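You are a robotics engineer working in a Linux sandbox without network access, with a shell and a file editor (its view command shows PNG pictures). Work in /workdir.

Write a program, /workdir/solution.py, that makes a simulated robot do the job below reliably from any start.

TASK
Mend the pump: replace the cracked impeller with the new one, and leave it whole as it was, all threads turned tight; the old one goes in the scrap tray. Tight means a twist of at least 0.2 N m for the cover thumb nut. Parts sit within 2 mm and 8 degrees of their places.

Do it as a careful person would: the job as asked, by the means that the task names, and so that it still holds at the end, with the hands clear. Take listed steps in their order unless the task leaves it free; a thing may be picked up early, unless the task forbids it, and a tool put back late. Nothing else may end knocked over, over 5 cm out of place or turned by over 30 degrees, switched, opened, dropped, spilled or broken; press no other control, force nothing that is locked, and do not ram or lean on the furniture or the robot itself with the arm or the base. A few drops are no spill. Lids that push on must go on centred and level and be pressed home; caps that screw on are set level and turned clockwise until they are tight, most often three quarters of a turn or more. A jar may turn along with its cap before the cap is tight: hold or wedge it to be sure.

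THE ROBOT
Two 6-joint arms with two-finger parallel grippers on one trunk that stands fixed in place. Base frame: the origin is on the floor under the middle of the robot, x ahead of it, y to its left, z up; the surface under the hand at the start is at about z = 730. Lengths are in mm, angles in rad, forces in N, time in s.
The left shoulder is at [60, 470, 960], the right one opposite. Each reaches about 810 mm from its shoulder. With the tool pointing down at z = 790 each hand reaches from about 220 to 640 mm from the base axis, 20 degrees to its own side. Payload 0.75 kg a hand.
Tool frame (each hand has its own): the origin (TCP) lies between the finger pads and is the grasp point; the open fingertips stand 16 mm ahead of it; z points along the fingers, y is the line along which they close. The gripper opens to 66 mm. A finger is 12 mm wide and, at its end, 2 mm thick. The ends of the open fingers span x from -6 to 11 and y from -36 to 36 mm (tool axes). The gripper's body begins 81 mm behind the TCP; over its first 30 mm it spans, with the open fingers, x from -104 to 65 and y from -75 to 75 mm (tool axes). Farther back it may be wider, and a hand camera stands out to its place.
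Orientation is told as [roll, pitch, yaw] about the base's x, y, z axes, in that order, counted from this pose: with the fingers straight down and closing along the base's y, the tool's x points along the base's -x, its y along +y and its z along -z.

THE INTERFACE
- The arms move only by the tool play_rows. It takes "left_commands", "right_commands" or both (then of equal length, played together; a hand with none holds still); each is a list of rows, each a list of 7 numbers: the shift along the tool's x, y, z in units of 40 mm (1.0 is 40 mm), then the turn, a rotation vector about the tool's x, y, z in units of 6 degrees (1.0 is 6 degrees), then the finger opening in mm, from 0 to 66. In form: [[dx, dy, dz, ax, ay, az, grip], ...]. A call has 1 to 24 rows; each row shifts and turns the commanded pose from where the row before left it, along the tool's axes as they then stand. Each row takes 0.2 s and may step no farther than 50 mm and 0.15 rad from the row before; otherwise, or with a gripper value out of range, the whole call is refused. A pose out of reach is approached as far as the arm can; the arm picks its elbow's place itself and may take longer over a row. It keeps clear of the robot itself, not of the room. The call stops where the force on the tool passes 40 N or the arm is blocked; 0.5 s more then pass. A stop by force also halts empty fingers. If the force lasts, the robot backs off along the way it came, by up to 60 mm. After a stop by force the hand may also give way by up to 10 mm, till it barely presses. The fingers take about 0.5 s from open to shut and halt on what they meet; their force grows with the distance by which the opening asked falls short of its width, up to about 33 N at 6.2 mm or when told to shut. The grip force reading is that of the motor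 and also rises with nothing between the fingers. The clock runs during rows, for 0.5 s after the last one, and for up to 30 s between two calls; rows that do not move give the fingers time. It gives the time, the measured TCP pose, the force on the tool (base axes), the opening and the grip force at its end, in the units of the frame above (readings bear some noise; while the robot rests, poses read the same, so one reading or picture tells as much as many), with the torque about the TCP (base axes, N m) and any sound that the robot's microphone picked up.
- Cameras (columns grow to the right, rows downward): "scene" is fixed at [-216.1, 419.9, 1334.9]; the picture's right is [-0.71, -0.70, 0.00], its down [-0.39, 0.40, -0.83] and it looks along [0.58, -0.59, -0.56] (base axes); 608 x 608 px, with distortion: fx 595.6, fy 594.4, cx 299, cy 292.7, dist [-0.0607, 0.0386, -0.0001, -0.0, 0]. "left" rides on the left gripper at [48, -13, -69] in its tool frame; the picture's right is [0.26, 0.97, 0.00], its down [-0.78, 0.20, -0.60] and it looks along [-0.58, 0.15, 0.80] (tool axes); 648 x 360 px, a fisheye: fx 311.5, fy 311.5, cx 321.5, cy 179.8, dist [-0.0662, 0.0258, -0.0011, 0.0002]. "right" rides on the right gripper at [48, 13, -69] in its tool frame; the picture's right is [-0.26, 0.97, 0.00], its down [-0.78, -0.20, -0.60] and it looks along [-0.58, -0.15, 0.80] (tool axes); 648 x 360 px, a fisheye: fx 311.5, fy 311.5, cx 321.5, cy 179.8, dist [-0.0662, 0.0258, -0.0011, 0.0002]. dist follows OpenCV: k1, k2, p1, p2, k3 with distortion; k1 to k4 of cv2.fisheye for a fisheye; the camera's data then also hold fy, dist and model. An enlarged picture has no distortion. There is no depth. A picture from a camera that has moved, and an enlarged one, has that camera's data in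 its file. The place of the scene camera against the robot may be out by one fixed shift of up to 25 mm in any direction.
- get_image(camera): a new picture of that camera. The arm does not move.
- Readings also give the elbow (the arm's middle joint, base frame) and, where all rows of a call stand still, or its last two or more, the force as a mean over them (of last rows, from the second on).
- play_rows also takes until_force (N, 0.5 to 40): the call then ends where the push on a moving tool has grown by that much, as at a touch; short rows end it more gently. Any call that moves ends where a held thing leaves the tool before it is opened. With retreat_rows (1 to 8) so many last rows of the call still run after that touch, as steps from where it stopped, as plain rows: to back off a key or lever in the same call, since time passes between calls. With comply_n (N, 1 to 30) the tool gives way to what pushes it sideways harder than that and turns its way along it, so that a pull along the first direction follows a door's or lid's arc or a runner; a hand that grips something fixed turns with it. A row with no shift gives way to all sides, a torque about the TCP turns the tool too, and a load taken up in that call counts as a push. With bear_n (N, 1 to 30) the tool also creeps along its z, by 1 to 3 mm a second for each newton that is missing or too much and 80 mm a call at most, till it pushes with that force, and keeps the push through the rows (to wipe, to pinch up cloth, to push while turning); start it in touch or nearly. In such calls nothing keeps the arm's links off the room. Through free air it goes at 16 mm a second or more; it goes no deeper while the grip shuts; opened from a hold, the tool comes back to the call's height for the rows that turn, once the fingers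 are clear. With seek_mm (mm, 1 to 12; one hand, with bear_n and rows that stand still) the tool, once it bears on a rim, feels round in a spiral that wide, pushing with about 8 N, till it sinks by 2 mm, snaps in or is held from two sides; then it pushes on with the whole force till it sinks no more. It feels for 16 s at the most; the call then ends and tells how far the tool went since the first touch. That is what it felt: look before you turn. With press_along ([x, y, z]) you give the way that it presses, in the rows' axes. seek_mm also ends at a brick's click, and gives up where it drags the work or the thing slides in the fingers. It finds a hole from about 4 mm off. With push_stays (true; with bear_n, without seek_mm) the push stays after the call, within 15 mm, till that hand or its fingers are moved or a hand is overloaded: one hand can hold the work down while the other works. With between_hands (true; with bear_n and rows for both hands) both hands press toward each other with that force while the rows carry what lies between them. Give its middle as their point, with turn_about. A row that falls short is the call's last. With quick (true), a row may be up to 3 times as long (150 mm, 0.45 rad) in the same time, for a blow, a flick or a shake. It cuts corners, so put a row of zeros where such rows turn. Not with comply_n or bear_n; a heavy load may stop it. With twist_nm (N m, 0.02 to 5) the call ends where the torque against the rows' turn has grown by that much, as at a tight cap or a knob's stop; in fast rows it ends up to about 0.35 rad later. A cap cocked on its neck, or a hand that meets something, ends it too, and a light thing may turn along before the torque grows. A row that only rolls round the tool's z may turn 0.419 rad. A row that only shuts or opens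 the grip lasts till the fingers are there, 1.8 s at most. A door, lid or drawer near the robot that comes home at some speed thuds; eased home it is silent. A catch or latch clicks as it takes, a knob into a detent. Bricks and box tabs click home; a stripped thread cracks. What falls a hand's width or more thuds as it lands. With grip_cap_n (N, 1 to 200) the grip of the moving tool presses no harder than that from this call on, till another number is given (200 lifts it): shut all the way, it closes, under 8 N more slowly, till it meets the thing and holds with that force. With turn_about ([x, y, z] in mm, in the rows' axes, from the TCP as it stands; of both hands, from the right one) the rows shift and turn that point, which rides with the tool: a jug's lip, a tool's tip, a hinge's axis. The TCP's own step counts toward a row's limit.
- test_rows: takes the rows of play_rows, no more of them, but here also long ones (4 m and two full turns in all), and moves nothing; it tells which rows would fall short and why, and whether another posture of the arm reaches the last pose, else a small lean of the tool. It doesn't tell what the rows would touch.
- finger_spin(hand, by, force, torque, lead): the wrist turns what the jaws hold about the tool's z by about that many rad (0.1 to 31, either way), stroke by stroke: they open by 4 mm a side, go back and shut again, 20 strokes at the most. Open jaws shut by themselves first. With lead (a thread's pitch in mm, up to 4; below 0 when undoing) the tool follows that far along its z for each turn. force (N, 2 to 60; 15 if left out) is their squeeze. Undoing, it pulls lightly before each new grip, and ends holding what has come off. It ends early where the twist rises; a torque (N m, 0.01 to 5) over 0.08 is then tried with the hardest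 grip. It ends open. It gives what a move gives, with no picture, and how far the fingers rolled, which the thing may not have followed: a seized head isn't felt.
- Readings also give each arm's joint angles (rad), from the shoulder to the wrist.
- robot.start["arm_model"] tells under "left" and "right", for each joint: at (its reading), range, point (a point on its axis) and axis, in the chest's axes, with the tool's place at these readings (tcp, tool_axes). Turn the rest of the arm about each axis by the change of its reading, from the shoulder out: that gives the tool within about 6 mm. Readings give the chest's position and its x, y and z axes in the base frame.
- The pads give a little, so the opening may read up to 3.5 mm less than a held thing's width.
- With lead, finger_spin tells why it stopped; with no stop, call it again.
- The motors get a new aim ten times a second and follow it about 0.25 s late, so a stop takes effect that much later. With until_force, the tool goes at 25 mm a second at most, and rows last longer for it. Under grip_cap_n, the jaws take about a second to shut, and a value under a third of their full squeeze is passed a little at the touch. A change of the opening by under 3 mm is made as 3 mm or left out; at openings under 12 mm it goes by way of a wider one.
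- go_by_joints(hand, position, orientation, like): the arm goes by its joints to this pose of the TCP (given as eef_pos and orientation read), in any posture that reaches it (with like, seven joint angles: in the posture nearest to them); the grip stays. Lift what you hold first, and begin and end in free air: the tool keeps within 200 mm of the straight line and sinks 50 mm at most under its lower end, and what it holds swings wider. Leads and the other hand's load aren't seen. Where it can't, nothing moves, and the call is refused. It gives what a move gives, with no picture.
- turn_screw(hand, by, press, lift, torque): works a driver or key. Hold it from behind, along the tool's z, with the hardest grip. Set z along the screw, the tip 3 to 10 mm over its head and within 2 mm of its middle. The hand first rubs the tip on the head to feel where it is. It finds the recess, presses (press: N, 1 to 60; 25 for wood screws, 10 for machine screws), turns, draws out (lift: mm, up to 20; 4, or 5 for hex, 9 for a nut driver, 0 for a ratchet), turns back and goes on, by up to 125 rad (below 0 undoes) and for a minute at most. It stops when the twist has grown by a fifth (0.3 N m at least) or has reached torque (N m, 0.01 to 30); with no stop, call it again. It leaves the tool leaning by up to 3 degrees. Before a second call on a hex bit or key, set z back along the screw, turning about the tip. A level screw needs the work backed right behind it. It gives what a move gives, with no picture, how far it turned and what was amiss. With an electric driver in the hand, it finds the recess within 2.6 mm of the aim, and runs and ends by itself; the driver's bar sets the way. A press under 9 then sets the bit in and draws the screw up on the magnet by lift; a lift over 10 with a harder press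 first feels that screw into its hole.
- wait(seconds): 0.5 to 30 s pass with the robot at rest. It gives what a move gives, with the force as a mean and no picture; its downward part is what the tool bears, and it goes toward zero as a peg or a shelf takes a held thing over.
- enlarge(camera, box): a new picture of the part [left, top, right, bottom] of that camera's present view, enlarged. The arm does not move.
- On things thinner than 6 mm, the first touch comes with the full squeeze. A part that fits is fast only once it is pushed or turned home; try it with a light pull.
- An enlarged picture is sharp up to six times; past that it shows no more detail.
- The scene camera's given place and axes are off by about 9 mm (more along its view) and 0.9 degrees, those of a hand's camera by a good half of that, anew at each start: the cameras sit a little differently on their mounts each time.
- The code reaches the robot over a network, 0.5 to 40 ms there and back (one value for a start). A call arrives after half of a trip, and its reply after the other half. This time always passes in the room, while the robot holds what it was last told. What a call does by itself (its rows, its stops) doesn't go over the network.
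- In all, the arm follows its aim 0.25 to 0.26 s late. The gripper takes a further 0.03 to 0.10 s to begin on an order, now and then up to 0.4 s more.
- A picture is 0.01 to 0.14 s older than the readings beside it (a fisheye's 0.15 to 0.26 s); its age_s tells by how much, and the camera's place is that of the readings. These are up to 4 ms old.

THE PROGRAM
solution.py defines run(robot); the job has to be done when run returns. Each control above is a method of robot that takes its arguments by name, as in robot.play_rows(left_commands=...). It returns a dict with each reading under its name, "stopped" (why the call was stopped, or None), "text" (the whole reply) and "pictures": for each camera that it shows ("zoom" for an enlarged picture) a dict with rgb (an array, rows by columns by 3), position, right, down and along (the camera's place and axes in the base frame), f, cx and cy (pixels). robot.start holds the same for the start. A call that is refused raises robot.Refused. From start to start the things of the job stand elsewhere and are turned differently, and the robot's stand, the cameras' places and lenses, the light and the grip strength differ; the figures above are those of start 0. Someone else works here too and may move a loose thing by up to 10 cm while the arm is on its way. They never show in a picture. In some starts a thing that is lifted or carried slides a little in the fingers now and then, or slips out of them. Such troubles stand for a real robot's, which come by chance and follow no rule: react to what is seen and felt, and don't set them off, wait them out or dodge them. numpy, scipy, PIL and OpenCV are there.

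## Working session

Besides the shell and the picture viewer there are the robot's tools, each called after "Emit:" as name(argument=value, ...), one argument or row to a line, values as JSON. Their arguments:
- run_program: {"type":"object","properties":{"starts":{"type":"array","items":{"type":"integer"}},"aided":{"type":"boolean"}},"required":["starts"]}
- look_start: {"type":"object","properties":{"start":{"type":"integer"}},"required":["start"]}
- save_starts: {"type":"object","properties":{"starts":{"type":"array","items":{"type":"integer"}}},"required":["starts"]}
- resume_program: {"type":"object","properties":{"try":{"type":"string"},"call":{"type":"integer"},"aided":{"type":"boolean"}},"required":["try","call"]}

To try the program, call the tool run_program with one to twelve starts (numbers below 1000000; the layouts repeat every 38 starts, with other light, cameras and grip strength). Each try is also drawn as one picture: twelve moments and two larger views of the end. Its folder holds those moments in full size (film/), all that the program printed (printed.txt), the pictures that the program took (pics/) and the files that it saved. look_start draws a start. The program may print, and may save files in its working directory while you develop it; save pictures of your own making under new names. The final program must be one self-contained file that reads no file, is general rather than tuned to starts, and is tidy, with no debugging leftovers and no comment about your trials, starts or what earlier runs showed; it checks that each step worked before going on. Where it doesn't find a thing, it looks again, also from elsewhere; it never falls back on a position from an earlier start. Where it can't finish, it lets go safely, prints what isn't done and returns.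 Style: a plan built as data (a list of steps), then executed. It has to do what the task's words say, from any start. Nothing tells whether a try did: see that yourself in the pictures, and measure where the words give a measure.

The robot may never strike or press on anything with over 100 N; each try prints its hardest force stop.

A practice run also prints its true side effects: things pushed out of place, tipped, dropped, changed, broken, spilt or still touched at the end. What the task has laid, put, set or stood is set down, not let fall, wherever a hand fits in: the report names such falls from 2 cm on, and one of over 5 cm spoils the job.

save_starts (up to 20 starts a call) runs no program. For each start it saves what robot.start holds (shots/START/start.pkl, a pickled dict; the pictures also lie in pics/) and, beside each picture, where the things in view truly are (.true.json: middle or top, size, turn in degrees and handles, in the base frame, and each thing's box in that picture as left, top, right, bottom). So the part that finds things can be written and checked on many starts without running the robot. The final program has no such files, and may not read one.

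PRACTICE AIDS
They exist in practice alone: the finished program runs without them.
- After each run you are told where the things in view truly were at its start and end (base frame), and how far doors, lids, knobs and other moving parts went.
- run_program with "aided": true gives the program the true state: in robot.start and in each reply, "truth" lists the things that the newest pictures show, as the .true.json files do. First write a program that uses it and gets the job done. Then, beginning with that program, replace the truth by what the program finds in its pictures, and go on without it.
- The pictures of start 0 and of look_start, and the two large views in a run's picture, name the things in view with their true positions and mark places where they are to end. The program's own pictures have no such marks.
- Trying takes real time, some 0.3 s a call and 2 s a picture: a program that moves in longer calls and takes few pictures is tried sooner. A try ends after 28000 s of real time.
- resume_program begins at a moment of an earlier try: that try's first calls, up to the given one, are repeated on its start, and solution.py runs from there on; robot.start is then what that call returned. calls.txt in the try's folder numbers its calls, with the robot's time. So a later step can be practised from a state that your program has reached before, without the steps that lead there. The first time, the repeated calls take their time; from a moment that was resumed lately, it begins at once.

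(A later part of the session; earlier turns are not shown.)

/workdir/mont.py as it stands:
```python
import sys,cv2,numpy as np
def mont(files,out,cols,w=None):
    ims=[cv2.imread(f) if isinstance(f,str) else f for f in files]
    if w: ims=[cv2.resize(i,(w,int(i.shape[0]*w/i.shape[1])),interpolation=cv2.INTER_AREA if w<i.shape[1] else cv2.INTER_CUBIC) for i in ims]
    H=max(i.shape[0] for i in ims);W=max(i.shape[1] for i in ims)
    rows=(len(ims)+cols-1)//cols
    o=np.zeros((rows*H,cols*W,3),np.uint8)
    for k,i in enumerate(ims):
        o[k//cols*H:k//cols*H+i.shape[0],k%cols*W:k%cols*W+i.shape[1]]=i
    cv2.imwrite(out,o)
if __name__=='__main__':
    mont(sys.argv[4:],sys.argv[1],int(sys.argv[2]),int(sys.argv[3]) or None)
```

```bash
cd /workdir; ls; wc -l src/*; cat src/a_geom.py src/b_shapes.py
```

```text
an1.py
an2.py
an3.py
ba.py
d_models_old.py
devtools.py
dv.py
fit1.pkl
fit2.pkl
lib0.py
mont.py
o1.txt
o2.txt
pics
runs
shots
solution.py
src
start0
t1.py
t10.py
t11.py
t12.py
t13.py
t2.py
t3.py
t4.py
t5.py
t6.py
t7.py
t8.py
t9.py
tab.py
v
vis0.py
x1.py
x2.py
x3.py
x4.py
z.pkl
   86 src/a_geom.py
   78 src/b_shapes.py
  206 src/c_pics.py
  144 src/d_models.py
  247 src/e_arm.py
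  761 total
import copy
from dataclasses import dataclass

import cv2
import numpy as np
from scipy.ndimage import gaussian_filter1d
from scipy.spatial import ConvexHull
from scipy.spatial.transform import Rotation

# ---------------------------------------------------------------- poses

UP = np.array([0.0, 0.0, 1.0])
FINGERS_DOWN = np.diag([-1.0, 1.0, -1.0])


def turn(vector):
    return Rotation.from_rotvec(vector).as_matrix()


def turn_of(matrix):
    return Rotation.from_matrix(matrix[:3, :3]).as_rotvec()


def frame(place=(0, 0, 0), axes=None):
    pose = np.eye(4)
    pose[:3, 3] = place
    if axes is not None:
        pose[:3, :3] = axes
    return pose


def upright(place, yaw=0.0):
    return frame(place, turn(UP * yaw))


def nudge(six):
    """The pose that shifts by six[:3] and turns by six[3:]."""
    return frame(six[:3], turn(six[3:]))


def six_of(pose):
    return np.r_[pose[:3, 3], turn_of(pose)]


def inv(pose):
    return frame(-pose[:3, :3].T @ pose[:3, 3], pose[:3, :3].T)


def carry(pose, points):
    return np.asarray(points, float) @ pose[:3, :3].T + pose[:3, 3]


def raised(pose, height):
    return frame(UP * height) @ pose


def unit(v):
    return v / (np.linalg.norm(v, axis=-1, keepdims=True) + 1e-12)


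def yaw_of(pose):
    return np.arctan2(pose[1, 0] - pose[0, 1], pose[0, 0] + pose[1, 1])


def tilt_of(pose):
    return np.arccos(np.clip(pose[2, 2], -1, 1))


def wrap(angle, period=2 * np.pi):
    return (angle + period / 2) % period - period / 2


def spread(mm, degrees):
    """Standard deviations of a pose, from one or three lengths and angles."""
    return np.r_[np.broadcast_to(mm, 3), np.radians(np.broadcast_to(degrees, 3))]


def pointing_down(place, yaw, lean=0.0):
    """A tool pose with the fingers down, or leaning forward about their closing line."""
    return frame(place, turn(UP * yaw) @ turn([0, -lean, 0]) @ FINGERS_DOWN)


def wrist_of(tool):
    return tool[..., :3, 3] - 200 * tool[..., :3, 2]


# ---------------------------------------------------------------- shapes

# Steel looks grey, a mirror may look like anything, and shade is darker than what is round it.
GREY, BRASS, BLUE, RED, DARK, STEEL, MIRROR, SHADE = range(8)


def circle(radius, at=(0, 0), sides=32):
    angles = (np.arange(sides) + 0.5) * 2 * np.pi / sides
    return np.c_[np.cos(angles), np.sin(angles)] * radius + at


def hull(*outlines):
    points = np.vstack(outlines)
    return points[ConvexHull(points).vertices]


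def oblong(half_x, half_y, radius):
    return hull(*[circle(radius, (sx * (half_x - radius), sy * (half_y - radius)), 12)
                  for sx in (-1, 1) for sy in (-1, 1)])


class Solid:
    """A convex solid between two outlines, with points sampled along its edges."""

    def __init__(self, colour, outline, low, high, top=None, pose=np.eye(4), sure=1.0, step=1.5):
        count = len(outline)
        a = carry(pose, np.c_[outline, np.full(count, low)])
        b = carry(pose, np.c_[outline if top is None else top, np.full(count, high)])
        a2, b2 = np.roll(a, -1, 0), np.roll(b, -1, 0)
        sides = unit(np.cross(a2 - a, b - a))
        lid = np.tile(pose[:3, 2], (count, 1))
        self.colour = colour
        self.normals = np.vstack([sides, lid[0], -lid[0]])
        self.offsets = np.sum(self.normals * np.vstack([a, b[0], a[0]]), 1)
        edges = zip(np.vstack([a, b, a]), np.vstack([a2, b2, b]), np.vstack([sides] * 3),
                    np.vstack([-lid, lid, np.roll(sides, 1, 0)]))
        samples = []
        for start, end, face1, face2 in edges:
            length = np.linalg.norm(end - start)
            n = max(1, round(length / step))
            for k in range(n):
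                samples.append(np.r_[start + (end - start) * (k + 0.5) / n, (end - start) / length,
                                     face1, face2, sure * length / n / step])
        self.samples = np.array(samples)

    def cast(self, origin, rays):
        """The distance along each ray to this solid (infinite where it misses)."""
        slope = rays @ self.normals.T
        slope[np.abs(slope) < 1e-9] = 1e-9
        reach = (self.offsets - self.normals @ origin) / slope
        enter = np.where(slope < 0, reach, -np.inf).max(1)
        leave = np.where(slope > 0, reach, np.inf).min(1)
        return np.where((enter < leave) & (enter > 0), enter, np.inf)


def placed(solids, pose):
    """Copies of solids, moved (or squashed) by a matrix."""
    copies, back = [copy.copy(solid) for solid in solids], np.linalg.inv(pose)[:3, :3]
    for solid in copies:
        points, ways, face1, face2, sure = np.split(solid.samples, [3, 6, 9, 12], 1)
        solid.samples = np.c_[carry(pose, points), ways @ pose[:3, :3].T, unit(face1 @ back), unit(face2 @ back), sure]
        solid.normals = solid.normals @ back
        solid.offsets = solid.offsets + solid.normals @ pose[:3, 3]
    return copies


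def cast(bodies, rays):
    """Distance to, and colour of, what rays from a camera meet among (solids, pose) pairs."""
    distance, colour = np.full(len(rays), np.inf), np.full(len(rays), GREY)
    for solids, pose in bodies:
        origin, local = inv(pose)[:3, 3], rays @ pose[:3, :3]
        for solid in solids:
            hit = solid.cast(origin, local)
            colour[hit < distance] = solid.colour
            distance = np.minimum(distance, hit)
    return distance, colour
```

```bash
cd /workdir; cat src/c_pics.py src/d_models.py
```

```text
# ---------------------------------------------------------------- pictures


def ramp(x, low, high):
    return np.clip((x - low) / (high - low), 0, 1)


class Picture:
    """A white-balanced picture, its lens, and how much each pixel shows of each colour."""

    def __init__(self, data):
        self.pose = frame(data["position"], Rotation.from_matrix(
            np.c_[data["right"], data["down"], data["along"]]).as_matrix())
        self.focal = np.array([data["f"], data.get("fy", data["f"])])
        self.centre = np.array([data["cx"], data["cy"]]) - 0.5
        self.size = np.array(data["rgb"].shape[1::-1])
        self.slants = np.linspace(0, 1.35, 1400)
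        k = data.get("dist", np.zeros(4))
        if data.get("model") == "fisheye":
            self.radii = self.slants * np.polyval([k[3], k[2], k[1], k[0], 1], self.slants ** 2)
        else:
            self.radii = np.tan(self.slants) * np.polyval([k[1], k[0], 1], np.tan(self.slants) ** 2)
        self.rgb = self.balance(data["rgb"].astype(np.float32))
        r, g, b = np.moveaxis(cv2.GaussianBlur(self.rgb, (0, 0), 0.7), 2, 0)
        top = np.maximum(np.maximum(r, g), b)
        red = ramp((r - g) / (top + 0.1), 0.42, 0.58) * ramp((g - b) / (top + 0.1), 0.25, 0.12)
        brass = ramp((np.minimum(r, g) - b) / (top + 0.1), 0.12, 0.3) * (1 - red)
        blue = ramp((b - r) / (top + 0.1), 0.12, 0.3)
        plain = np.clip(1 - red - brass - blue, 0, 1)
        dark = plain * ramp(top, 0.42, 0.22)
        shade = ramp(top / (cv2.dilate(top, np.ones((19, 19))) + 0.01), 0.9, 0.5)
        self.colours = np.dstack([plain - dark, brass, blue, red, dark, plain - dark, plain - dark, shade])
        self.blurred = cv2.GaussianBlur(self.colours, (0, 0), 1.5)

    @staticmethod
    def balance(rgb):
        """Scale the channels so that the commonest near-grey, the bench, becomes 1."""
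        pixels = cv2.blur(rgb, (5, 5))[::4, ::4].reshape(-1, 3) + 1
        top = pixels.max(1)
        pixels = pixels[(top > 70) & (top < 250) & (pixels.min(1) > 0.68 * top)]
        if len(pixels) < 50:
            return rgb / 180
        tints = np.log(pixels[:, [0, 2]] / pixels[:, [1]])
        votes, red, blue = np.histogram2d(*tints.T, 40, [[-0.4, 0.4]] * 2)
        i, j = np.unravel_index(cv2.GaussianBlur(votes, (0, 0), 1.5).argmax(), votes.shape)
        near = np.linalg.norm(tints - [red[i] + 0.01, blue[j] + 0.01], axis=1) < 0.08
        return rgb / np.median(pixels[near], 0).astype(np.float32)

    def project(self, points):
        """Pixels of points given in the camera's frame."""
        aside = np.linalg.norm(points[..., :2], axis=-1, keepdims=True) + 1e-9
        radius = np.interp(np.arctan2(aside, points[..., 2:]), self.slants, self.radii)
        return points[..., :2] / aside * radius * self.focal + self.centre

    def rays(self, pixels):
        flat = (np.asarray(pixels, float) - self.centre) / self.focal
        radius = np.linalg.norm(flat, axis=-1, keepdims=True) + 1e-9
        slant = np.interp(radius, self.radii, self.slants)
        return np.concatenate([flat / radius * np.sin(slant), np.cos(slant)], -1)

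    def shows(self, pixels, margin=3):
        inside = np.all((pixels >= margin) & (pixels <= self.size - 1 - margin), -1)
        return inside & (np.linalg.norm((pixels - self.centre) / self.focal, axis=-1) < 1.02)

    @staticmethod
    def read(image, pixels):
        """Values of an image at a rows-by-columns grid of pixels."""
        pixels = pixels.astype(np.float32)
        return cv2.remap(image, pixels[..., 0], pixels[..., 1], cv2.INTER_LINEAR, None, cv2.BORDER_REPLICATE)


class Outline:
    """The edges of a body that a picture should show, with the colours on their two sides."""

    def __init__(self, picture, solids, pose, others=()):
        samples = np.vstack([solid.samples for solid in solids])
        points = carry(pose, samples[:, :3])
        sight = unit(points) @ pose[:3, :3]
        front1, front2 = (np.sum(samples[:, k:k + 3] * sight, 1) < 0 for k in (6, 9))
        crease = np.sum(samples[:, 6:9] * samples[:, 9:12], 1) < 0.8
        keep = ((front1 != front2) | (front1 & crease)) & (samples[:, 12] > 0)
        keep &= picture.shows(picture.project(points), -40)
        samples, points = samples[keep], points[keep]
        pixels = picture.project(points)
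        along = picture.project(points + 0.1 * samples[:, 3:6] @ pose[:3, :3].T) - pixels
        normals = unit(along) @ [[0, 1], [-1, 0]]
        bodies = [(solids, pose), *others]
        open_view = cast(bodies, unit(points))[0] > np.linalg.norm(points, axis=1) - 0.4
        inner, outer = (cast(bodies, picture.rays(pixels + side * normals))[1] for side in (-1.5, 1.5))
        keep = open_view & (inner != outer)
        self.points, self.pixels, self.normals = samples[keep, :3], pixels[keep], normals[keep]
        self.inner, self.outer = inner[keep], outer[keep]
        self.weights = np.minimum(np.linalg.norm(along[keep], axis=1) * 5, 1) * samples[keep, 12]

    def evidence(self, picture, pixels, reach):
        """How well each place across each edge looks like that edge."""
        offsets = np.arange(-reach - 4, reach + 4.1, 0.5)
        lines = pixels[:, None] + offsets[:, None] * self.normals[:, None]
        aside = self.normals[:, None] @ [[0, 1], [-1, 0]]
        profile = sum(picture.read(picture.rgb, lines + k * aside) for k in (-1, 0, 1)) / 3
        slope = np.linalg.norm(gaussian_filter1d(profile, 1.6, 1, order=1), axis=2)
        colours, rows = picture.read(picture.colours, lines), np.arange(len(pixels))
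        contrast = colours[rows, :, self.inner] - colours[rows, :, self.outer]
        contrast = gaussian_filter1d(contrast, 1.5, 1)
        match = np.clip((contrast[:, :-8] - contrast[:, 8:])[:, 4:-4] / 1.2, 0, 1)
        low, high = np.minimum(self.inner, self.outer), np.maximum(self.inner, self.outer)
        vague = (high == MIRROR) | ((high == STEEL) & (low == GREY))
        match[vague] = 0.5 + match[vague] / 2
        return offsets[8:-8], slope[:, 8:-8], match * picture.shows(lines[:, 8:-8])

    def find(self, picture, pixels, reach):
        """The offset across each edge at which the picture shows it, and how clearly."""
        offsets, slope, match = self.evidence(picture, pixels, reach)
        left, mid, right = slope[:, :-2], slope[:, 1:-1], slope[:, 2:]
        clear = np.sqrt(np.minimum(mid / 0.08, 1)) * match[:, 1:-1] * ((mid >= left) & (mid > right))
        best = (clear * mid ** 0.3 * np.exp(-0.7 * (offsets[1:-1] / reach) ** 2)).argmax(1)
        left, mid, right, clear = (a[np.arange(len(best)), best] for a in (left, mid, right, clear))
        return offsets[1:-1][best] + 0.25 * np.clip((right - left) / (2 * mid - left - right + 1e-9), -1, 1), clear


def slid(picture, solids, pose, others=(), radius=60):
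    """How well a body's colours can be laid on the picture's by swinging it about the camera, and that pose."""
    edges = Outline(picture, solids, pose, others)
    shown = picture.shows(edges.pixels)
    if not shown.any():
        return 0.0, pose
    steps = np.arange(-radius, radius + 1, 2.0)
    shifts = np.stack(np.meshgrid(steps, steps), -1).reshape(-1, 2)
    rows, score = np.arange(len(edges.pixels)), 0
    for side in (-1, 1):
        pixels = (edges.pixels + side * 3 * edges.normals)[:, None] + shifts
        seen = picture.read(picture.blurred, pixels)
        score = score - side * (seen[rows, :, edges.inner] - seen[rows, :, edges.outer]) * picture.shows(pixels)
    score = edges.weights @ np.clip(score, 0, 2) / (edges.weights.sum() + 20)
    middle = edges.pixels[shown].mean(0)
    swing = np.cross(picture.rays(middle), picture.rays(middle + shifts[score.argmax()]))
    return score.max(), frame(axes=turn(swing)) @ pose


def plan_view(picture, camera, places, height, colour):
    """How much of a colour the picture shows at a grid of places on a level, and where it shows them at all."""
    pixels = picture.project(carry(inv(camera), places + UP * height))
    shown = picture.shows(pixels).astype(np.float32)
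    return picture.read(np.ascontiguousarray(picture.colours[..., colour]), pixels) * shown, shown


def likely_places(picture, camera, marks, middle, half, count=4):
    """Places round a middle, the likeliest first, where rings of colour lie as a thing's marks say."""
    x, y = (np.arange(-h, h + 1, 2.0) for h in half)
    places = np.stack(np.meshgrid(x, y, [0.0], indexing="ij"), -1)[:, :, 0] + middle
    fault = 0
    for colour, height, inner, outer, least, most in marks:
        layer, shown = plan_view(picture, camera, places, height, colour)
        steps = np.arange(-(outer // 2), outer // 2 + 1) * 2
        radii = np.hypot(*np.meshgrid(steps, steps))
        ring = np.float32((radii >= inner) & (radii <= outer))
        layer, shown = (cv2.filter2D(image, -1, ring / ring.sum()) for image in (layer, shown))
        share = layer / (shown + 1e-3)
        fault = fault + np.maximum(least - share, 0) + np.maximum(share - most, 0) + np.maximum(0.5 - shown, 0)
    size, found = marks[0][3], []
    score = cv2.GaussianBlur(np.exp(-6 * fault), (0, 0), size / 8 + 0.3)
    while len(found) < count and score.max() > 0.08:
        found.append(places[np.unravel_index(score.argmax(), score.shape)])
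        score[np.linalg.norm(places - found[-1], axis=2) < size + 15] = 0
    return found


class Fit:
    """The pose of a body in a camera's frame that best lays its edges on the picture's."""

    def __init__(self, picture, solids, guess, doubt, others=(), about=np.eye(4), reaches=(8, 5, 3, 2), start=None):
        """doubt: how far the guess may be out, along the axes of the frame about (body's frame)."""
        self.pose, self.support, self.seen = guess if start is None else start, 0.0, 0.0
        prior = self.information = np.linalg.inv(doubt if doubt.ndim == 2 else np.diag(doubt ** 2))
        six = six_of(inv(guess @ about) @ self.pose @ about)

        def moved(change):
            return guess @ about @ nudge(change) @ inv(about)

        for reach in reaches:
            edges = self.edges = Outline(picture, solids, self.pose, others)
            if len(edges.points) < 5:
                break
            offsets, clear = edges.find(picture, edges.pixels, reach)
            targets = np.sum(edges.pixels * edges.normals, 1) + offsets

            def across(change):
                return np.sum(picture.project(carry(moved(change), edges.points)) * edges.normals, 1)

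            now = across(six)
            slopes = np.stack([(across(six + step) - now) / step.sum() for step in np.diag(spread(0.01, 0.01))], 1)
            change = np.zeros(6)
            for scale in np.geomspace(reach, max(reach / 5, 0.6), 8):
                misses = targets - now - slopes @ change
                weights = edges.weights * clear / (1 + (misses / scale) ** 2) ** 2 / max(scale, 1.5) ** 2
                self.information = prior + slopes.T @ (weights[:, None] * slopes)
                change = np.linalg.solve(self.information, slopes.T @ (weights * (targets - now)) - prior @ six)
            six = six + change
            self.pose = moved(six)
            self.misses, self.clear = misses, clear
            self.seen = np.sum(edges.weights * picture.shows(edges.pixels))
            self.support = np.sum(edges.weights * (clear > 0.25) * (np.abs(misses) < 1.2)) / max(self.seen, 1)
        self.doubt = np.linalg.inv(self.information)
        self.good = self.support > 0.45 and self.seen > 30


# ---------------------------------------------------------------- the parts

BENCH = 730.0
STUD_Y = 54.0
FLANGE_Z = 80.0
LOZENGE = hull(circle(38, sides=64), circle(11, (0, STUD_Y)), circle(11, (0, -STUD_Y)))


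def spot(colour, radius, height, at=(0, 0), **options):
    """A flat disc, such as a hole seen from above."""
    return Solid(colour, circle(radius, at, 48 if radius > 10 else 16), height - 0.01, height, **options)


def make_pump():
    solids = [Solid(BLUE, oblong(55.7, 71, 2.5), 0, 3.3),
              Solid(BLUE, circle(24), 3, 45, sure=0),
              Solid(BRASS, circle(37.9, sides=48), 45, 72, sure=0.5),
              Solid(BRASS, LOZENGE, 70.4, FLANGE_Z),
              spot(SHADE, 34.8, FLANGE_Z + 0.02), spot(BRASS, 33.3, FLANGE_Z + 0.04)]
    for side in (-1, 1):
        port = frame((0, 0, 60.5), turn([0, side * np.pi / 2, 0]))
        solids += [Solid(BRASS, circle(9.1, sides=16), 30, 65.3, pose=port, sure=0.3),
                   Solid(STEEL, circle(3, (0, side * STUD_Y), 12), FLANGE_Z, 95, sure=0.5, step=0.7),
                   Solid(STEEL, circle(8.5, (side * 41.4, 56.5), 20), 3, 7.7),
                   Solid(STEEL, circle(8.5, (side * 41.4, -56.5), 20), 3, 7.7)]
    return solids


def make_cover():
    return [Solid(BRASS, LOZENGE, 0, 5), Solid(BRASS, circle(15), 5, 20.5),
            *[spot(MIRROR, 3.7, 5.02, (0, side * STUD_Y), step=0.7) for side in (-1, 1)]]


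def make_nut():
    return [Solid(MIRROR, circle(12.7), 0, 14, step=1), spot(SHADE, 3.2, 14.02, step=0.5)]


def make_impeller(colour):
    solids = [Solid(colour, circle(11.5), 0, 27.5), Solid(BRASS, circle(9), 27.5, 42.7, step=1),
              Solid(BRASS, circle(9), 42.7, 44, circle(7.6), step=1)]
    blade = np.array([[10, -2.7], [26, -1.6], [26, 1.6], [10, 2.7]])
    for k in range(6):
        pose = upright((0, 0, 0), (k + 0.5) * np.pi / 3)
        solids += [Solid(colour, outline, 0, 27.5, pose=pose) for outline in (blade, circle(2.5, (26.5, 0), 10))]
    return solids


def make_tray():
    return [Solid(RED, oblong(50, 60, 6), 0, 22, step=3)]


def make_fingers(opening):
    fingers = []
    for side in (-1, 1):
        def section(back, front, inner, outer):
            low, high = np.sort(side * (opening / 2 + np.array([inner, outer])))
            return np.array([[back, low], [front, low], [front, high], [back, high]])

        knuckle = section(-11.9, 15, 2.8, 14.6)
        tip = Solid(DARK, knuckle, -15, 16, section(-1.25, 8.75, 0, 1.5), step=0.7)
        tip.samples[tip.samples[:, 2] < -10, 12] = 0
        fingers += [tip, Solid(DARK, section(-20, 22, 4, 32), -50, -15, knuckle, sure=0, step=50),
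                    Solid(DARK, section(-22, 26, 8, 44), -81, -50, section(-20, 22, 4, 32), sure=0, step=50)]
    return fingers


@dataclass(eq=False)
class Thing:
    name: str
    solids: list
    marks: list             # rings that give it away: colour, height, inner and outer radius, least and most share
    bulk: list              # rounded boxes that it fills: half length, half width, corner radius, height
    period: float           # the turn after which it looks the same, or 0 if it is round
    width: float = 0.0      # of what the fingers take it by
    pad_height: float = 0.0
    grip_force: float = 200.0
    pose: np.ndarray = None
    seat: "Seat" = None     # where it sits in the pump, if it does
    lost: bool = True

    def __str__(self):
        return self.name


@dataclass(eq=False)
class Seat:
    name: str
    place: tuple            # of the part's foot, in the pump's frame
    entry: float            # how far above that the part first meets its guide
    rest: float             # how far above that it comes to rest, before any screwing
    period: float           # the turn after which the part fits the same, or 0 for any

    def __str__(self):
        return self.name


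def impeller(name, colour, grip_force):
    marks = [(BRASS, 44, 0, 6, 0.6, 1), (colour, 20, 13, 28, 0.35, 1), (colour, 14, 42, 50, 0, 0.25),
             (BRASS, 44, 20, 36, 0, 0.15)]
    return Thing(name, make_impeller(colour), marks, [(29, 29, 29, 28), (9, 9, 9, 44)], np.pi / 3, 18, 36, grip_force)


def thumb_nut(name):
    marks = [(SHADE, 14, 0, 2, 0.6, 1), (SHADE, 14, 6, 10, 0, 0.15), (GREY, 14, 6, 10, 0.4, 1)]
    return Thing(name, make_nut(), marks, [(13, 13, 13, 14)], 0, 26, 7.5)


def pump_cover():
    marks = [(BRASS, 5, 0, 34, 0.85, 1), (BRASS, 5, 72, 84, 0, 0.1), (BLUE, 3, 0, 60, 0, 0.1)]
    bulk = [(38, 38, 38, 5), (22, 65, 22, 5), (15, 15, 15, 21)]
    return Thing("cover", make_cover(), marks, bulk, np.pi, 30, 13)


def pump_body():
    marks = [(BRASS, 83, 0, 34, 0.85, 1), (BLUE, 3, 0, 60, 0.15, 1), (BRASS, 70, 80, 96, 0, 0.05)]
    bulk = [(56, 71, 3, 8), (66, 10, 1, 70), (38, 38, 38, 101), (22, 67, 22, 101)]
    return Thing("pump", make_pump(), marks, bulk, np.pi)


def scrap_tray():
    marks = [(RED, 10, 0, 42, 0.7, 1), (RED, 12, 88, 100, 0, 0.05)]
    return Thing("scrap tray", make_tray(), marks, [(50, 60, 6, 22)], np.pi)


def gap(points, pose, bulk):
    """The least distance from points (along their last axis but one) to the rounded boxes of a bulk."""
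    x, y, z = np.moveaxis(carry(inv(pose), points), -1, 0)
    gaps = []
    for half_x, half_y, radius, height in bulk:
        dx, dy = np.abs(x) - half_x + radius, np.abs(y) - half_y + radius
        aside = np.hypot(np.maximum(dx, 0), np.maximum(dy, 0)) + np.minimum(np.maximum(dx, dy), 0) - radius
        gaps.append(np.maximum(aside, z - height).min(-1))
    return np.min(gaps, 0)


def hand_points(opening):
    """Points that outline a hand, in its tool frame."""
    z = np.linspace(16, -81, 11)
    back, front, out = (np.interp(-z, [-16, 15, 45, 81], values)
                        for values in ([-1, -12, -20, -30], [9, 15, 22, 30], [1.5, 15, 33, 44]))
    half = [np.c_[x, opening / 2 + out * share, z] for x in (back, front) for share in (1, 0.3)]
    half.append([(30, 75, -81), (-30, 75, -81), (45, 30, -56), (72, 30, -60), (72, 0, -60), (-65, 25, -95),
                 (-104, 25, -95)])
    return np.vstack([*half, np.vstack(half) * (1, -1, 1)])
```

```bash
cd /workdir; cat src/e_arm.py devtools.py dv.py
```

```text
# ---------------------------------------------------------------- the arms

MOVING_JOINTS = [0, 1, 3, 4, 5, 6]
LAGS = np.array([[-4, -35, -5, -3, -4, -3], [4, 10, 11, 3, 3, 3]]) / 1000   # by joint, turning either way
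FULL_STRETCH = 594.0
FULL_ROLL = 2.8
NEGLIGIBLE = np.array([0.6, 1.5, 1.5, 1.5, 1.5, 3]) / 1000


class Trouble(Exception):
    """A step didn't work."""


class Arm:
    """One arm: its kinematics, what its camera has shown of their errors, and its moves."""

    def __init__(self, robot, name):
        self.robot, self.name = robot, name
        model, chest = robot.start["arm_model"][name], np.array(robot.start["chest position"])
        self.rest = np.array(model["at"])[MOVING_JOINTS]
        self.pivots = np.array(model["point"])[MOVING_JOINTS] + chest
        self.axes = unit(np.array(model["axis"])[MOVING_JOINTS])
        self.tool = frame(model["tcp"] + chest, Rotation.from_matrix(np.transpose(model["tool_axes"])).as_matrix())
        self.lags, self.grip, self.held, self.hold = LAGS.copy(), 66.0, None, None
        self.note(robot.start)
        self.command = self.seen_from = self.reading
        self.mount = inv(self.reading) @ Picture(robot.start["pictures"][name]).pose
        self.errors = np.zeros(18)
        self.doubt = np.diag(np.r_[np.radians([0.4, 0.7, 0.7, 2, 2, 3]), spread(7, 0.4), spread(0.5, 0.3)] ** 2)

    def note(self, reply):
        self.reply = reply
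        axes = Rotation.from_euler("xyz", reply[self.name + "_orientation"]).as_matrix() @ FINGERS_DOWN
        self.reading = frame(reply[self.name + "_eef_pos"], axes)
        self.joints = self.solve(self.reading, np.array(reply[self.name + "_joint angles"])[MOVING_JOINTS])
        self.opening = reply[self.name + "_opening"]
        self.twist = reply[self.name + "_moment"][2]
        return reply

    def forward(self, joints):
        """The tool's pose at these joint angles, and its Jacobian."""
        pose, axes, pivots = np.eye(4), [], []
        for axis, pivot, turned in zip(self.axes, self.pivots, turn(self.axes * (joints - self.rest)[:, None])):
            axes.append(pose[:3, :3] @ axis)
            pivots.append(carry(pose, pivot))
            pose = pose @ frame(pivot - turned @ pivot, turned)
        pose = pose @ self.tool
        return pose, np.c_[np.cross(axes, pose[:3, 3] - pivots), axes].T

    def solve(self, goal, joints):
        for _ in range(40):
            pose, jacobian = self.forward(joints)
            step = np.linalg.solve(jacobian, np.r_[goal[:3, 3] - pose[:3, 3], turn_of(goal @ inv(pose))])
            joints = joints + step * min(1, 0.3 / (np.abs(step).max() + 1e-12))
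            joints[2] = max(joints[2], 0.2)
            if np.abs(step).max() < 1e-6:
                break
        return joints

    def true_pose(self, joints, errors=None):
        """Where the tool really is: errors are joint offsets, a shift of the base, and a local rest."""
        errors = self.errors if errors is None else errors
        return nudge(errors[6:12]) @ self.forward(joints + errors[:6])[0] @ nudge(errors[12:])

    def true_joints(self, goal, near=None):
        if near is None:
            hand = np.sign(self.axes[0, 2])
            near = np.array([hand * self.azimuth(wrist_of(goal)), 0.5, 1.2, 0, 1.4, -hand * self.roll(goal)])
        return self.solve(inv(self.base) @ goal @ inv(nudge(self.errors[12:])), near + self.errors[:6]) - self.errors[:6]

    @property
    def base(self):
        return nudge(self.errors[6:12])

    @property
    def pose(self):
        return self.true_pose(self.joints)

    @property
    def camera(self):
        return self.pose @ self.mount

    @property
    def lag(self):
        """How far each joint's command lies beyond the joint."""
        return self.solve(self.command, self.joints) - self.joints

    @property
    def shoulder(self):
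        return carry(self.base, self.pivots[1])

    def azimuth(self, place):
        away = place - self.shoulder
        return np.arctan2(away[..., 1], away[..., 0])

    def stretch(self, tool):
        """How far the wrist has to be from the shoulder."""
        return np.linalg.norm(wrist_of(tool) - self.shoulder, axis=-1)

    def roll(self, tool):
        """How far the hand is turned from looking straight away from the shoulder."""
        return wrap(np.arctan2(-tool[..., 0, 1], tool[..., 1, 1]) - self.azimuth(wrist_of(tool)))

    def reaches(self, tool):
        return (self.stretch(tool) <= FULL_STRETCH) & (np.abs(self.roll(tool)) <= FULL_ROLL + 0.01)

    def eased(self, tool):
        """The pose, drawn in toward the shoulder as far as the arm needs."""
        away = wrist_of(tool) - self.shoulder
        excess = np.hypot(*away[:2]) - np.sqrt((FULL_STRETCH - 4) ** 2 - away[2] ** 2)
        return frame(-max(excess, 0) * unit(away * (1, 1, 0))) @ tool

    # ---- seeing

    def look(self):
        """A picture, once the arm has come to rest. The local part of its errors fades with travel."""
        self.note(self.robot.wait(seconds=0.5))
        gone = six_of(inv(self.seen_from) @ self.reading)
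        kept = np.exp(-(np.linalg.norm(gone[:3]) + 100 * np.linalg.norm(gone[3:]) + 10) / 150)
        fade = np.r_[np.ones(12), np.full(6, kept)]
        self.seen_from, self.errors = self.reading, self.errors * fade
        fresh = np.r_[np.zeros(12), spread(0.7, 0.25) ** 2] * (1 - fade ** 2)
        self.doubt = self.doubt * np.outer(fade, fade) + np.diag(fresh)
        return Picture(self.robot.get_image(camera=self.name)["pictures"][self.name])

    def fingers(self):
        """The fingers as a body in the camera's frame."""
        return make_fingers(self.opening), inv(self.mount)

    def find_mount(self, picture):
        """Place the camera on the hand by the fingers in its picture."""
        solids, guess = self.fingers()
        fit = Fit(picture, solids, guess, spread(5, 0.4), about=inv(guess), reaches=(30, 20, 10, 5, 3, 2))
        if fit.good:
            self.mount = inv(fit.pose)
        return fit.good

    def sight(self, picture, solids, pose, others, play=np.zeros(6), start=None):
        """Fit a body that has this much play about a pose; also give the errors and doubt that would follow."""
        guess = inv(self.camera) @ pose
        slopes = np.stack([six_of(inv(self.true_pose(self.joints, self.errors + step) @ self.mount @ guess) @ pose)
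                           for step in np.eye(18) * 1e-4], 1) / 1e-4
        doubt = slopes @ self.doubt @ slopes.T + np.diag(play ** 2)
        if start is None and np.trace(doubt[:3, :3]) > 4 ** 2:
            start = slid(picture, solids, guess, others, 50)[1]
        fit = Fit(picture, solids, guess, doubt, others, start=start,
                  reaches=(8, 5, 3, 2) if start is None else (14, 10, 8, 5, 3, 2))
        gain = self.doubt @ slopes.T @ np.linalg.inv(doubt)
        fit.lesson = (self.errors + gain @ six_of(inv(guess) @ fit.pose),
                      self.doubt - gain @ (doubt - fit.doubt) @ gain.T)
        return fit

    def learn(self, fit):
        """Correct the arm's errors by a sighting, and tell where the body is."""
        self.errors, self.doubt = fit.lesson
        return self.camera @ fit.pose

    # ---- moving

    def play(self, poses, grips=None, **options):
        """Command these poses, a row each; tell whether they ran to their end or met the twist asked."""
        for k in range(0, len(poses), 24):
            rows = []
            for n, pose in enumerate(poses[k:k + 24], k):
                step = six_of(inv(self.command) @ pose)
                self.command, self.grip = pose, float(grips[n]) if grips else self.grip
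                rows.append([*np.round(step / spread(40, 6), 6).tolist(), self.grip])
            reply = self.note(self.robot.play_rows(**{self.name + "_commands": rows}, **options))
            if reply["stopped"] or "out of reach" in reply["text"]:
                say('STOP', reply["stopped"] or reply["text"][-420:-150])  #D
                self.command = self.reading
                if "twist_nm" in options and "torque" in (reply["stopped"] or ""):
                    return False
                raise Trouble(reply["stopped"] or "a pose is out of reach")
        return True

    def line(self, start, end, stride=40):
        """Poses on a straight way between two sets of joint angles."""
        a, b = self.forward(start)[0], self.forward(end)[0]
        count = int(max(np.linalg.norm(b[:3, 3] - a[:3, 3]) / stride, np.linalg.norm(turn_of(inv(a) @ b)) / 0.14)) + 1
        while True:
            poses = [frame(a[:3, 3] + (b[:3, 3] - a[:3, 3]) * k, self.forward(start + (end - start) * k)[0][:3, :3])
                     for k in np.linspace(0, 1, count + 1)]
            if all(np.linalg.norm(turn_of(inv(p) @ q)) < 0.145 for p, q in zip(poses, poses[1:])):
                return poses[1:]
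            count += 1

    def shift(self, change, stride=40, eager=1.0, free=True, **options):
        """Change the joints by so much along a straight line, first taking up their friction."""
        before, lag, ways = self.joints, self.lag, (change > 0).astype(int)
        short = self.lags[ways, range(6)] - lag
        taut = before + lag + eager * short * (short * change > 0 if eager < 1 else change != 0)
        poses = self.line(before + lag, taut) + self.line(taut, taut + change, stride)
        self.play(poses + poses[-1:], **options)
        if free:
            surprise = (self.lag - self.lags[ways, range(6)]) * ((self.joints - before) * np.sign(change) > 0.004)
            self.lags += 0.45 * np.clip(surprise, -0.02, 0.02)
            self.lags[ways, range(6)] += 0.2 * np.clip(surprise, -0.02, 0.02)
            self.lags = np.clip(self.lags, LAGS - 0.025, LAGS + 0.025)

    def step(self, goal, **options):
        if self.stretch(goal) > FULL_STRETCH + 7:
            raise Trouble("a pose is out of reach")
        change = self.true_joints(goal) - self.joints
        self.shift(np.where(np.abs(change) < NEGLIGIBLE, 0, change), **options)

    def miss(self, goal, point):
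        """How far a point of the tool, and the tool's turn, are from the goal's."""
        return np.r_[carry(goal, point) - carry(self.pose, point), turn_of(goal @ inv(self.pose))]

    def settle(self, goal, within, point=(0, 0, 12), tries=6):
        """Trim the pose, by the joints that follow best, till it is within these bounds; tell how many moves it took."""
        for count in range(tries + 1):
            miss = self.miss(goal, point)
            if np.all(np.abs(miss) < within) or count == tries:
                say('   settled', count, miss[:3], np.degrees(miss[3:]))  #D
                return count
            jacobian = self.forward(self.joints)[1]
            jacobian[:3] += np.cross(jacobian[3:].T, self.pose[:3, :3] @ point).T
            for joints in ([0, 2, 3, 4, 5], [0, 1, 2, 3, 4, 5]):
                change, part = np.zeros(6), jacobian[:, joints] / within[:, None]
                change[joints] = np.linalg.solve(part.T @ part + 200 * np.eye(len(joints)), part.T @ (miss / within))
                if np.all(np.abs(miss - jacobian @ change) < 0.6 * within):
                    break
            self.shift(np.where(np.abs(change) < NEGLIGIBLE / 2, 0, 0.8 * change), eager=0.6)

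    def squeeze(self, opening, **options):
        """Take the tension out of the joints, then move the fingers."""
        poses = self.line(self.joints + self.lag, self.joints + self.lags.mean(0))
        return self.play(poses + poses[-1:], [self.grip] * len(poses) + [opening], **options)

    def swing(self, centre, angle, **options):
        """Turn the hand about the upright through a point."""
        if self.pose[2, 2] < -np.cos(0.06):
            count = int(abs(angle) / 0.41) + 1
            return self.play([self.command @ upright((0, 0, 0), -angle * (k + 1) / count) for k in range(count)],
                             **options)
        count = int(abs(angle) / 0.13) + 1
        joints, lag, poses = self.joints, self.lag, []
        for k in range(count):
            goal = upright(centre, angle * (k + 1) / count) @ frame(-centre) @ self.pose
            change = self.true_joints(goal, joints) - joints
            joints, lag = joints + change, np.clip(lag + 3 * change, *self.lags)
            poses.append(self.forward(joints + lag)[0])
        return self.play(poses, **options)


import pickle, time, os, glob, json
np.set_printoptions(precision=2,suppress=True,linewidth=200)
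_out=None; _spy=None
def say(*a):
    global _out
    if _out is None: _out=open('dev.txt','w')
    print(f'[{_spy.n} {_spy.t:.0f}s]' if _spy else '',*[round(x,2) if isinstance(x,float) else x for x in a],file=_out,flush=True)
def _raw(f):
    d=json.load(open(f[:-4]+'.json')); d['rgb']=cv2.imread(f)[...,::-1].copy(); return d
class Spy:
    """Logs calls; with replay=(folder, n) the first n calls are answered from that run's log."""
    def __init__(s,robot,replay=None):
        global _spy
        _spy=s; s._r=robot; s.Refused=robot.Refused; s.n=0; s.t=0; s.old=[]; s.f=open('log.pkl','wb')
        if replay:
            f=open(f'/workdir/runs/{replay[0]}/log.pkl','rb')
            s.old=[pickle.load(f) for _ in range(replay[1]+1)]
            s.start=s._replay('start')
        else:
            s.start=robot.start; s._add('start',{},robot.start)
    def _replay(s,name):
        e=s.old.pop(0); assert e['name']==name,(e['n'],e['name'],name)
        pickle.dump(e,s.f); s.f.flush(); r=dict(e['r']); s.t=r.get('time_s',s.t); s.truth=r.get('truth')
        r['pictures']={k:dict(v,rgb=cv2.imdecode(v['rgb'],1)) for k,v in e['pics'].items()}
        s.kw=e['kw']
        return r
    def _add(s,name,kw,r):
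        rr={k:v for k,v in r.items() if k!='pictures'}; s.t=r.get('time_s',s.t); s.truth=r.get('truth')
        pics={k:dict(v,rgb=cv2.imencode('.png',v['rgb'])[1]) for k,v in (r.get('pictures') or {}).items()}
        pickle.dump(dict(n=s.n,name=name,kw=kw,r=rr,pics=pics),s.f); s.f.flush()
    def __getattr__(s,name):
        def f(**kw):
            s.n+=1
            if s.old: return s._replay(name)
            r=getattr(s._r,name)(**kw); s._add(name,kw,r); return r
        return f
def draw(p,fits,name,sc=2):
    if _spy.old: return
    im=cv2.resize(np.clip(p.rgb[...,::-1]*170,0,255).astype(np.uint8),None,fx=sc,fy=sc,interpolation=cv2.INTER_CUBIC)
    for f in fits:
        if not hasattr(f,'misses'): continue
        px=p.project(carry(f.pose,f.edges.points))
        for q,m,c in zip(px,f.misses,f.clear):
            cv2.circle(im,tuple(np.round(((q+.5)*sc-.5)*16).astype(int)),16,(0,255,0) if c>.25 and abs(m)<1.2 else (255,0,255),-1,cv2.LINE_AA,4)
    cv2.putText(im,f'{_spy.n} {name}',(10,30),0,1,(0,255,255),2)
    cv2.imwrite(f'fit{_spy.n:04d}_{name.replace(" ","_")}.jpg',im)
def brief(a):
    r,h=a.reply,a.name
    return f"F={r[h+'_ft_force']} M={r[h+'_moment']} open={r[h+'_opening']} ff={r[h+'_finger_force']} lag={(a.lag*1000).round()}"
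import glob,json,pickle,sys,copy,time
from mont import mont
def say(*a): pass
for f in sorted(glob.glob('src/[a-y]_*.py')): exec(compile(open(f).read(),f,'exec'))
np.set_printoptions(precision=2,suppress=True,linewidth=200)
def loadraw(f):
    d=json.load(open(f[:-4]+'.json')); d['rgb']=cv2.imread(f)[...,::-1].copy(); return d
def loadpic(f):
    d=loadraw(f); p=Picture(d); p.raw=d['rgb']; return p
def loadlog(d):
    f=open(d+'/log.pkl','rb'); L=[]
    while True:
        try: e=pickle.load(f)
        except Exception: break
        L+= e if isinstance(e,list) else [e]
    return L
class FakeRobot:
    def __init__(s,d,L=None):
        s.start=dict((L or loadlog(d))[0]['r']); s.start['pictures']={h:loadraw(f'{d}/pics/000_{h}.png') for h in('left','right','scene')}
shifted=placed
def draw(p,fits,sc=2,box=None):
    im=cv2.resize(p.raw[...,::-1],None,fx=sc,fy=sc,interpolation=cv2.INTER_CUBIC)
    for f in fits:
        if not hasattr(f,'misses'): continue
        px=p.project(carry(f.pose,f.edges.points))
        for q,m,c in zip(px,f.misses,f.clear):
            cv2.circle(im,tuple(np.round(((q+.5)*sc-.5)*16).astype(int)),16,(0,255,0) if c>.25 and abs(m)<1.2 else (255,0,255),-1,cv2.LINE_AA,4)
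    if box: im=im[box[1]*sc:box[3]*sc,box[0]*sc:box[2]*sc]
    return im
def classim(p):
    pal=np.array([[160,160,160],[0,200,255],[255,80,0],[0,0,255],[0,0,0],[0,0,0],[0,0,0],[0,0,0]],np.float32)
    return (p.colours@pal).clip(0,255).astype(np.uint8)
def plot(series,size=(520,400),title=''):
    im=np.full((size[1],size[0],3),255,np.uint8); A=np.vstack([np.c_[x,y] for x,y in series]); lo,hi=A.min(0),A.max(0); hi=np.maximum(hi,lo+1e-9)
    f=lambda p:(int(45+(p[0]-lo[0])/(hi[0]-lo[0])*(size[0]-60)),int(size[1]-25-(p[1]-lo[1])/(hi[1]-lo[1])*(size[1]-45)))
    for k in(0,1):
        st=10**np.floor(np.log10((hi[k]-lo[k])/2)); st*=1 if (hi[k]-lo[k])/st<10 else 2
        for v in np.arange(np.ceil(lo[k]/st),hi[k]/st)*st:
            a,b=(lo.copy(),hi.copy()); a[k]=b[k]=v; cv2.line(im,f(a),f(b),(120,)*3 if abs(v)<1e-9 else (225,)*3)
            cv2.putText(im,'%g'%round(v,5),(f(a)[0]-10,size[1]-8) if k==0 else (2,f(a)[1]+4),0,.38,(0,0,0))
    C=[(255,0,0),(0,140,0),(0,0,255),(200,0,200),(0,160,200),(0,0,0),(160,160,0),(100,100,255)]
    for i,(x,y) in enumerate(series):
        for p in zip(x,y): cv2.circle(im,f(p),2,C[i%8],-1)
    cv2.putText(im,title,(50,13),0,.45,(0,0,0)); return im
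def logpic(e):
    v=list(e['pics'].values())[0]; d=dict(v,rgb=cv2.imdecode(v['rgb'],1)); p=Picture(d); p.raw=d['rgb']; return p
def wire(p,polys,pose,im=None,sc=1,col=(0,255,0)):
    if im is None: im=cv2.resize(p.raw[...,::-1],None,fx=sc,fy=sc,interpolation=cv2.INTER_CUBIC)
    for P in polys:
        px=(p.project(carry(pose,P))+.5)*sc-.5
        cv2.polylines(im,[np.round(px*16).astype(np.int32)],True,col,1,cv2.LINE_AA,4)
    return im
def ring(o,z): return np.c_[o,np.full(len(o),z)]
def fake(L):
    R=FakeRobot.__new__(FakeRobot); R.start=dict(L[0]['r']); R.start['pictures']={k:dict(v,rgb=cv2.imdecode(v['rgb'],1)) for k,v in L[0]['pics'].items()}; return R
def tpose(t): return upright(np.array(t['centre'])-[0,0,t['size'][2]/2],np.radians(t['yaw']+90))
```

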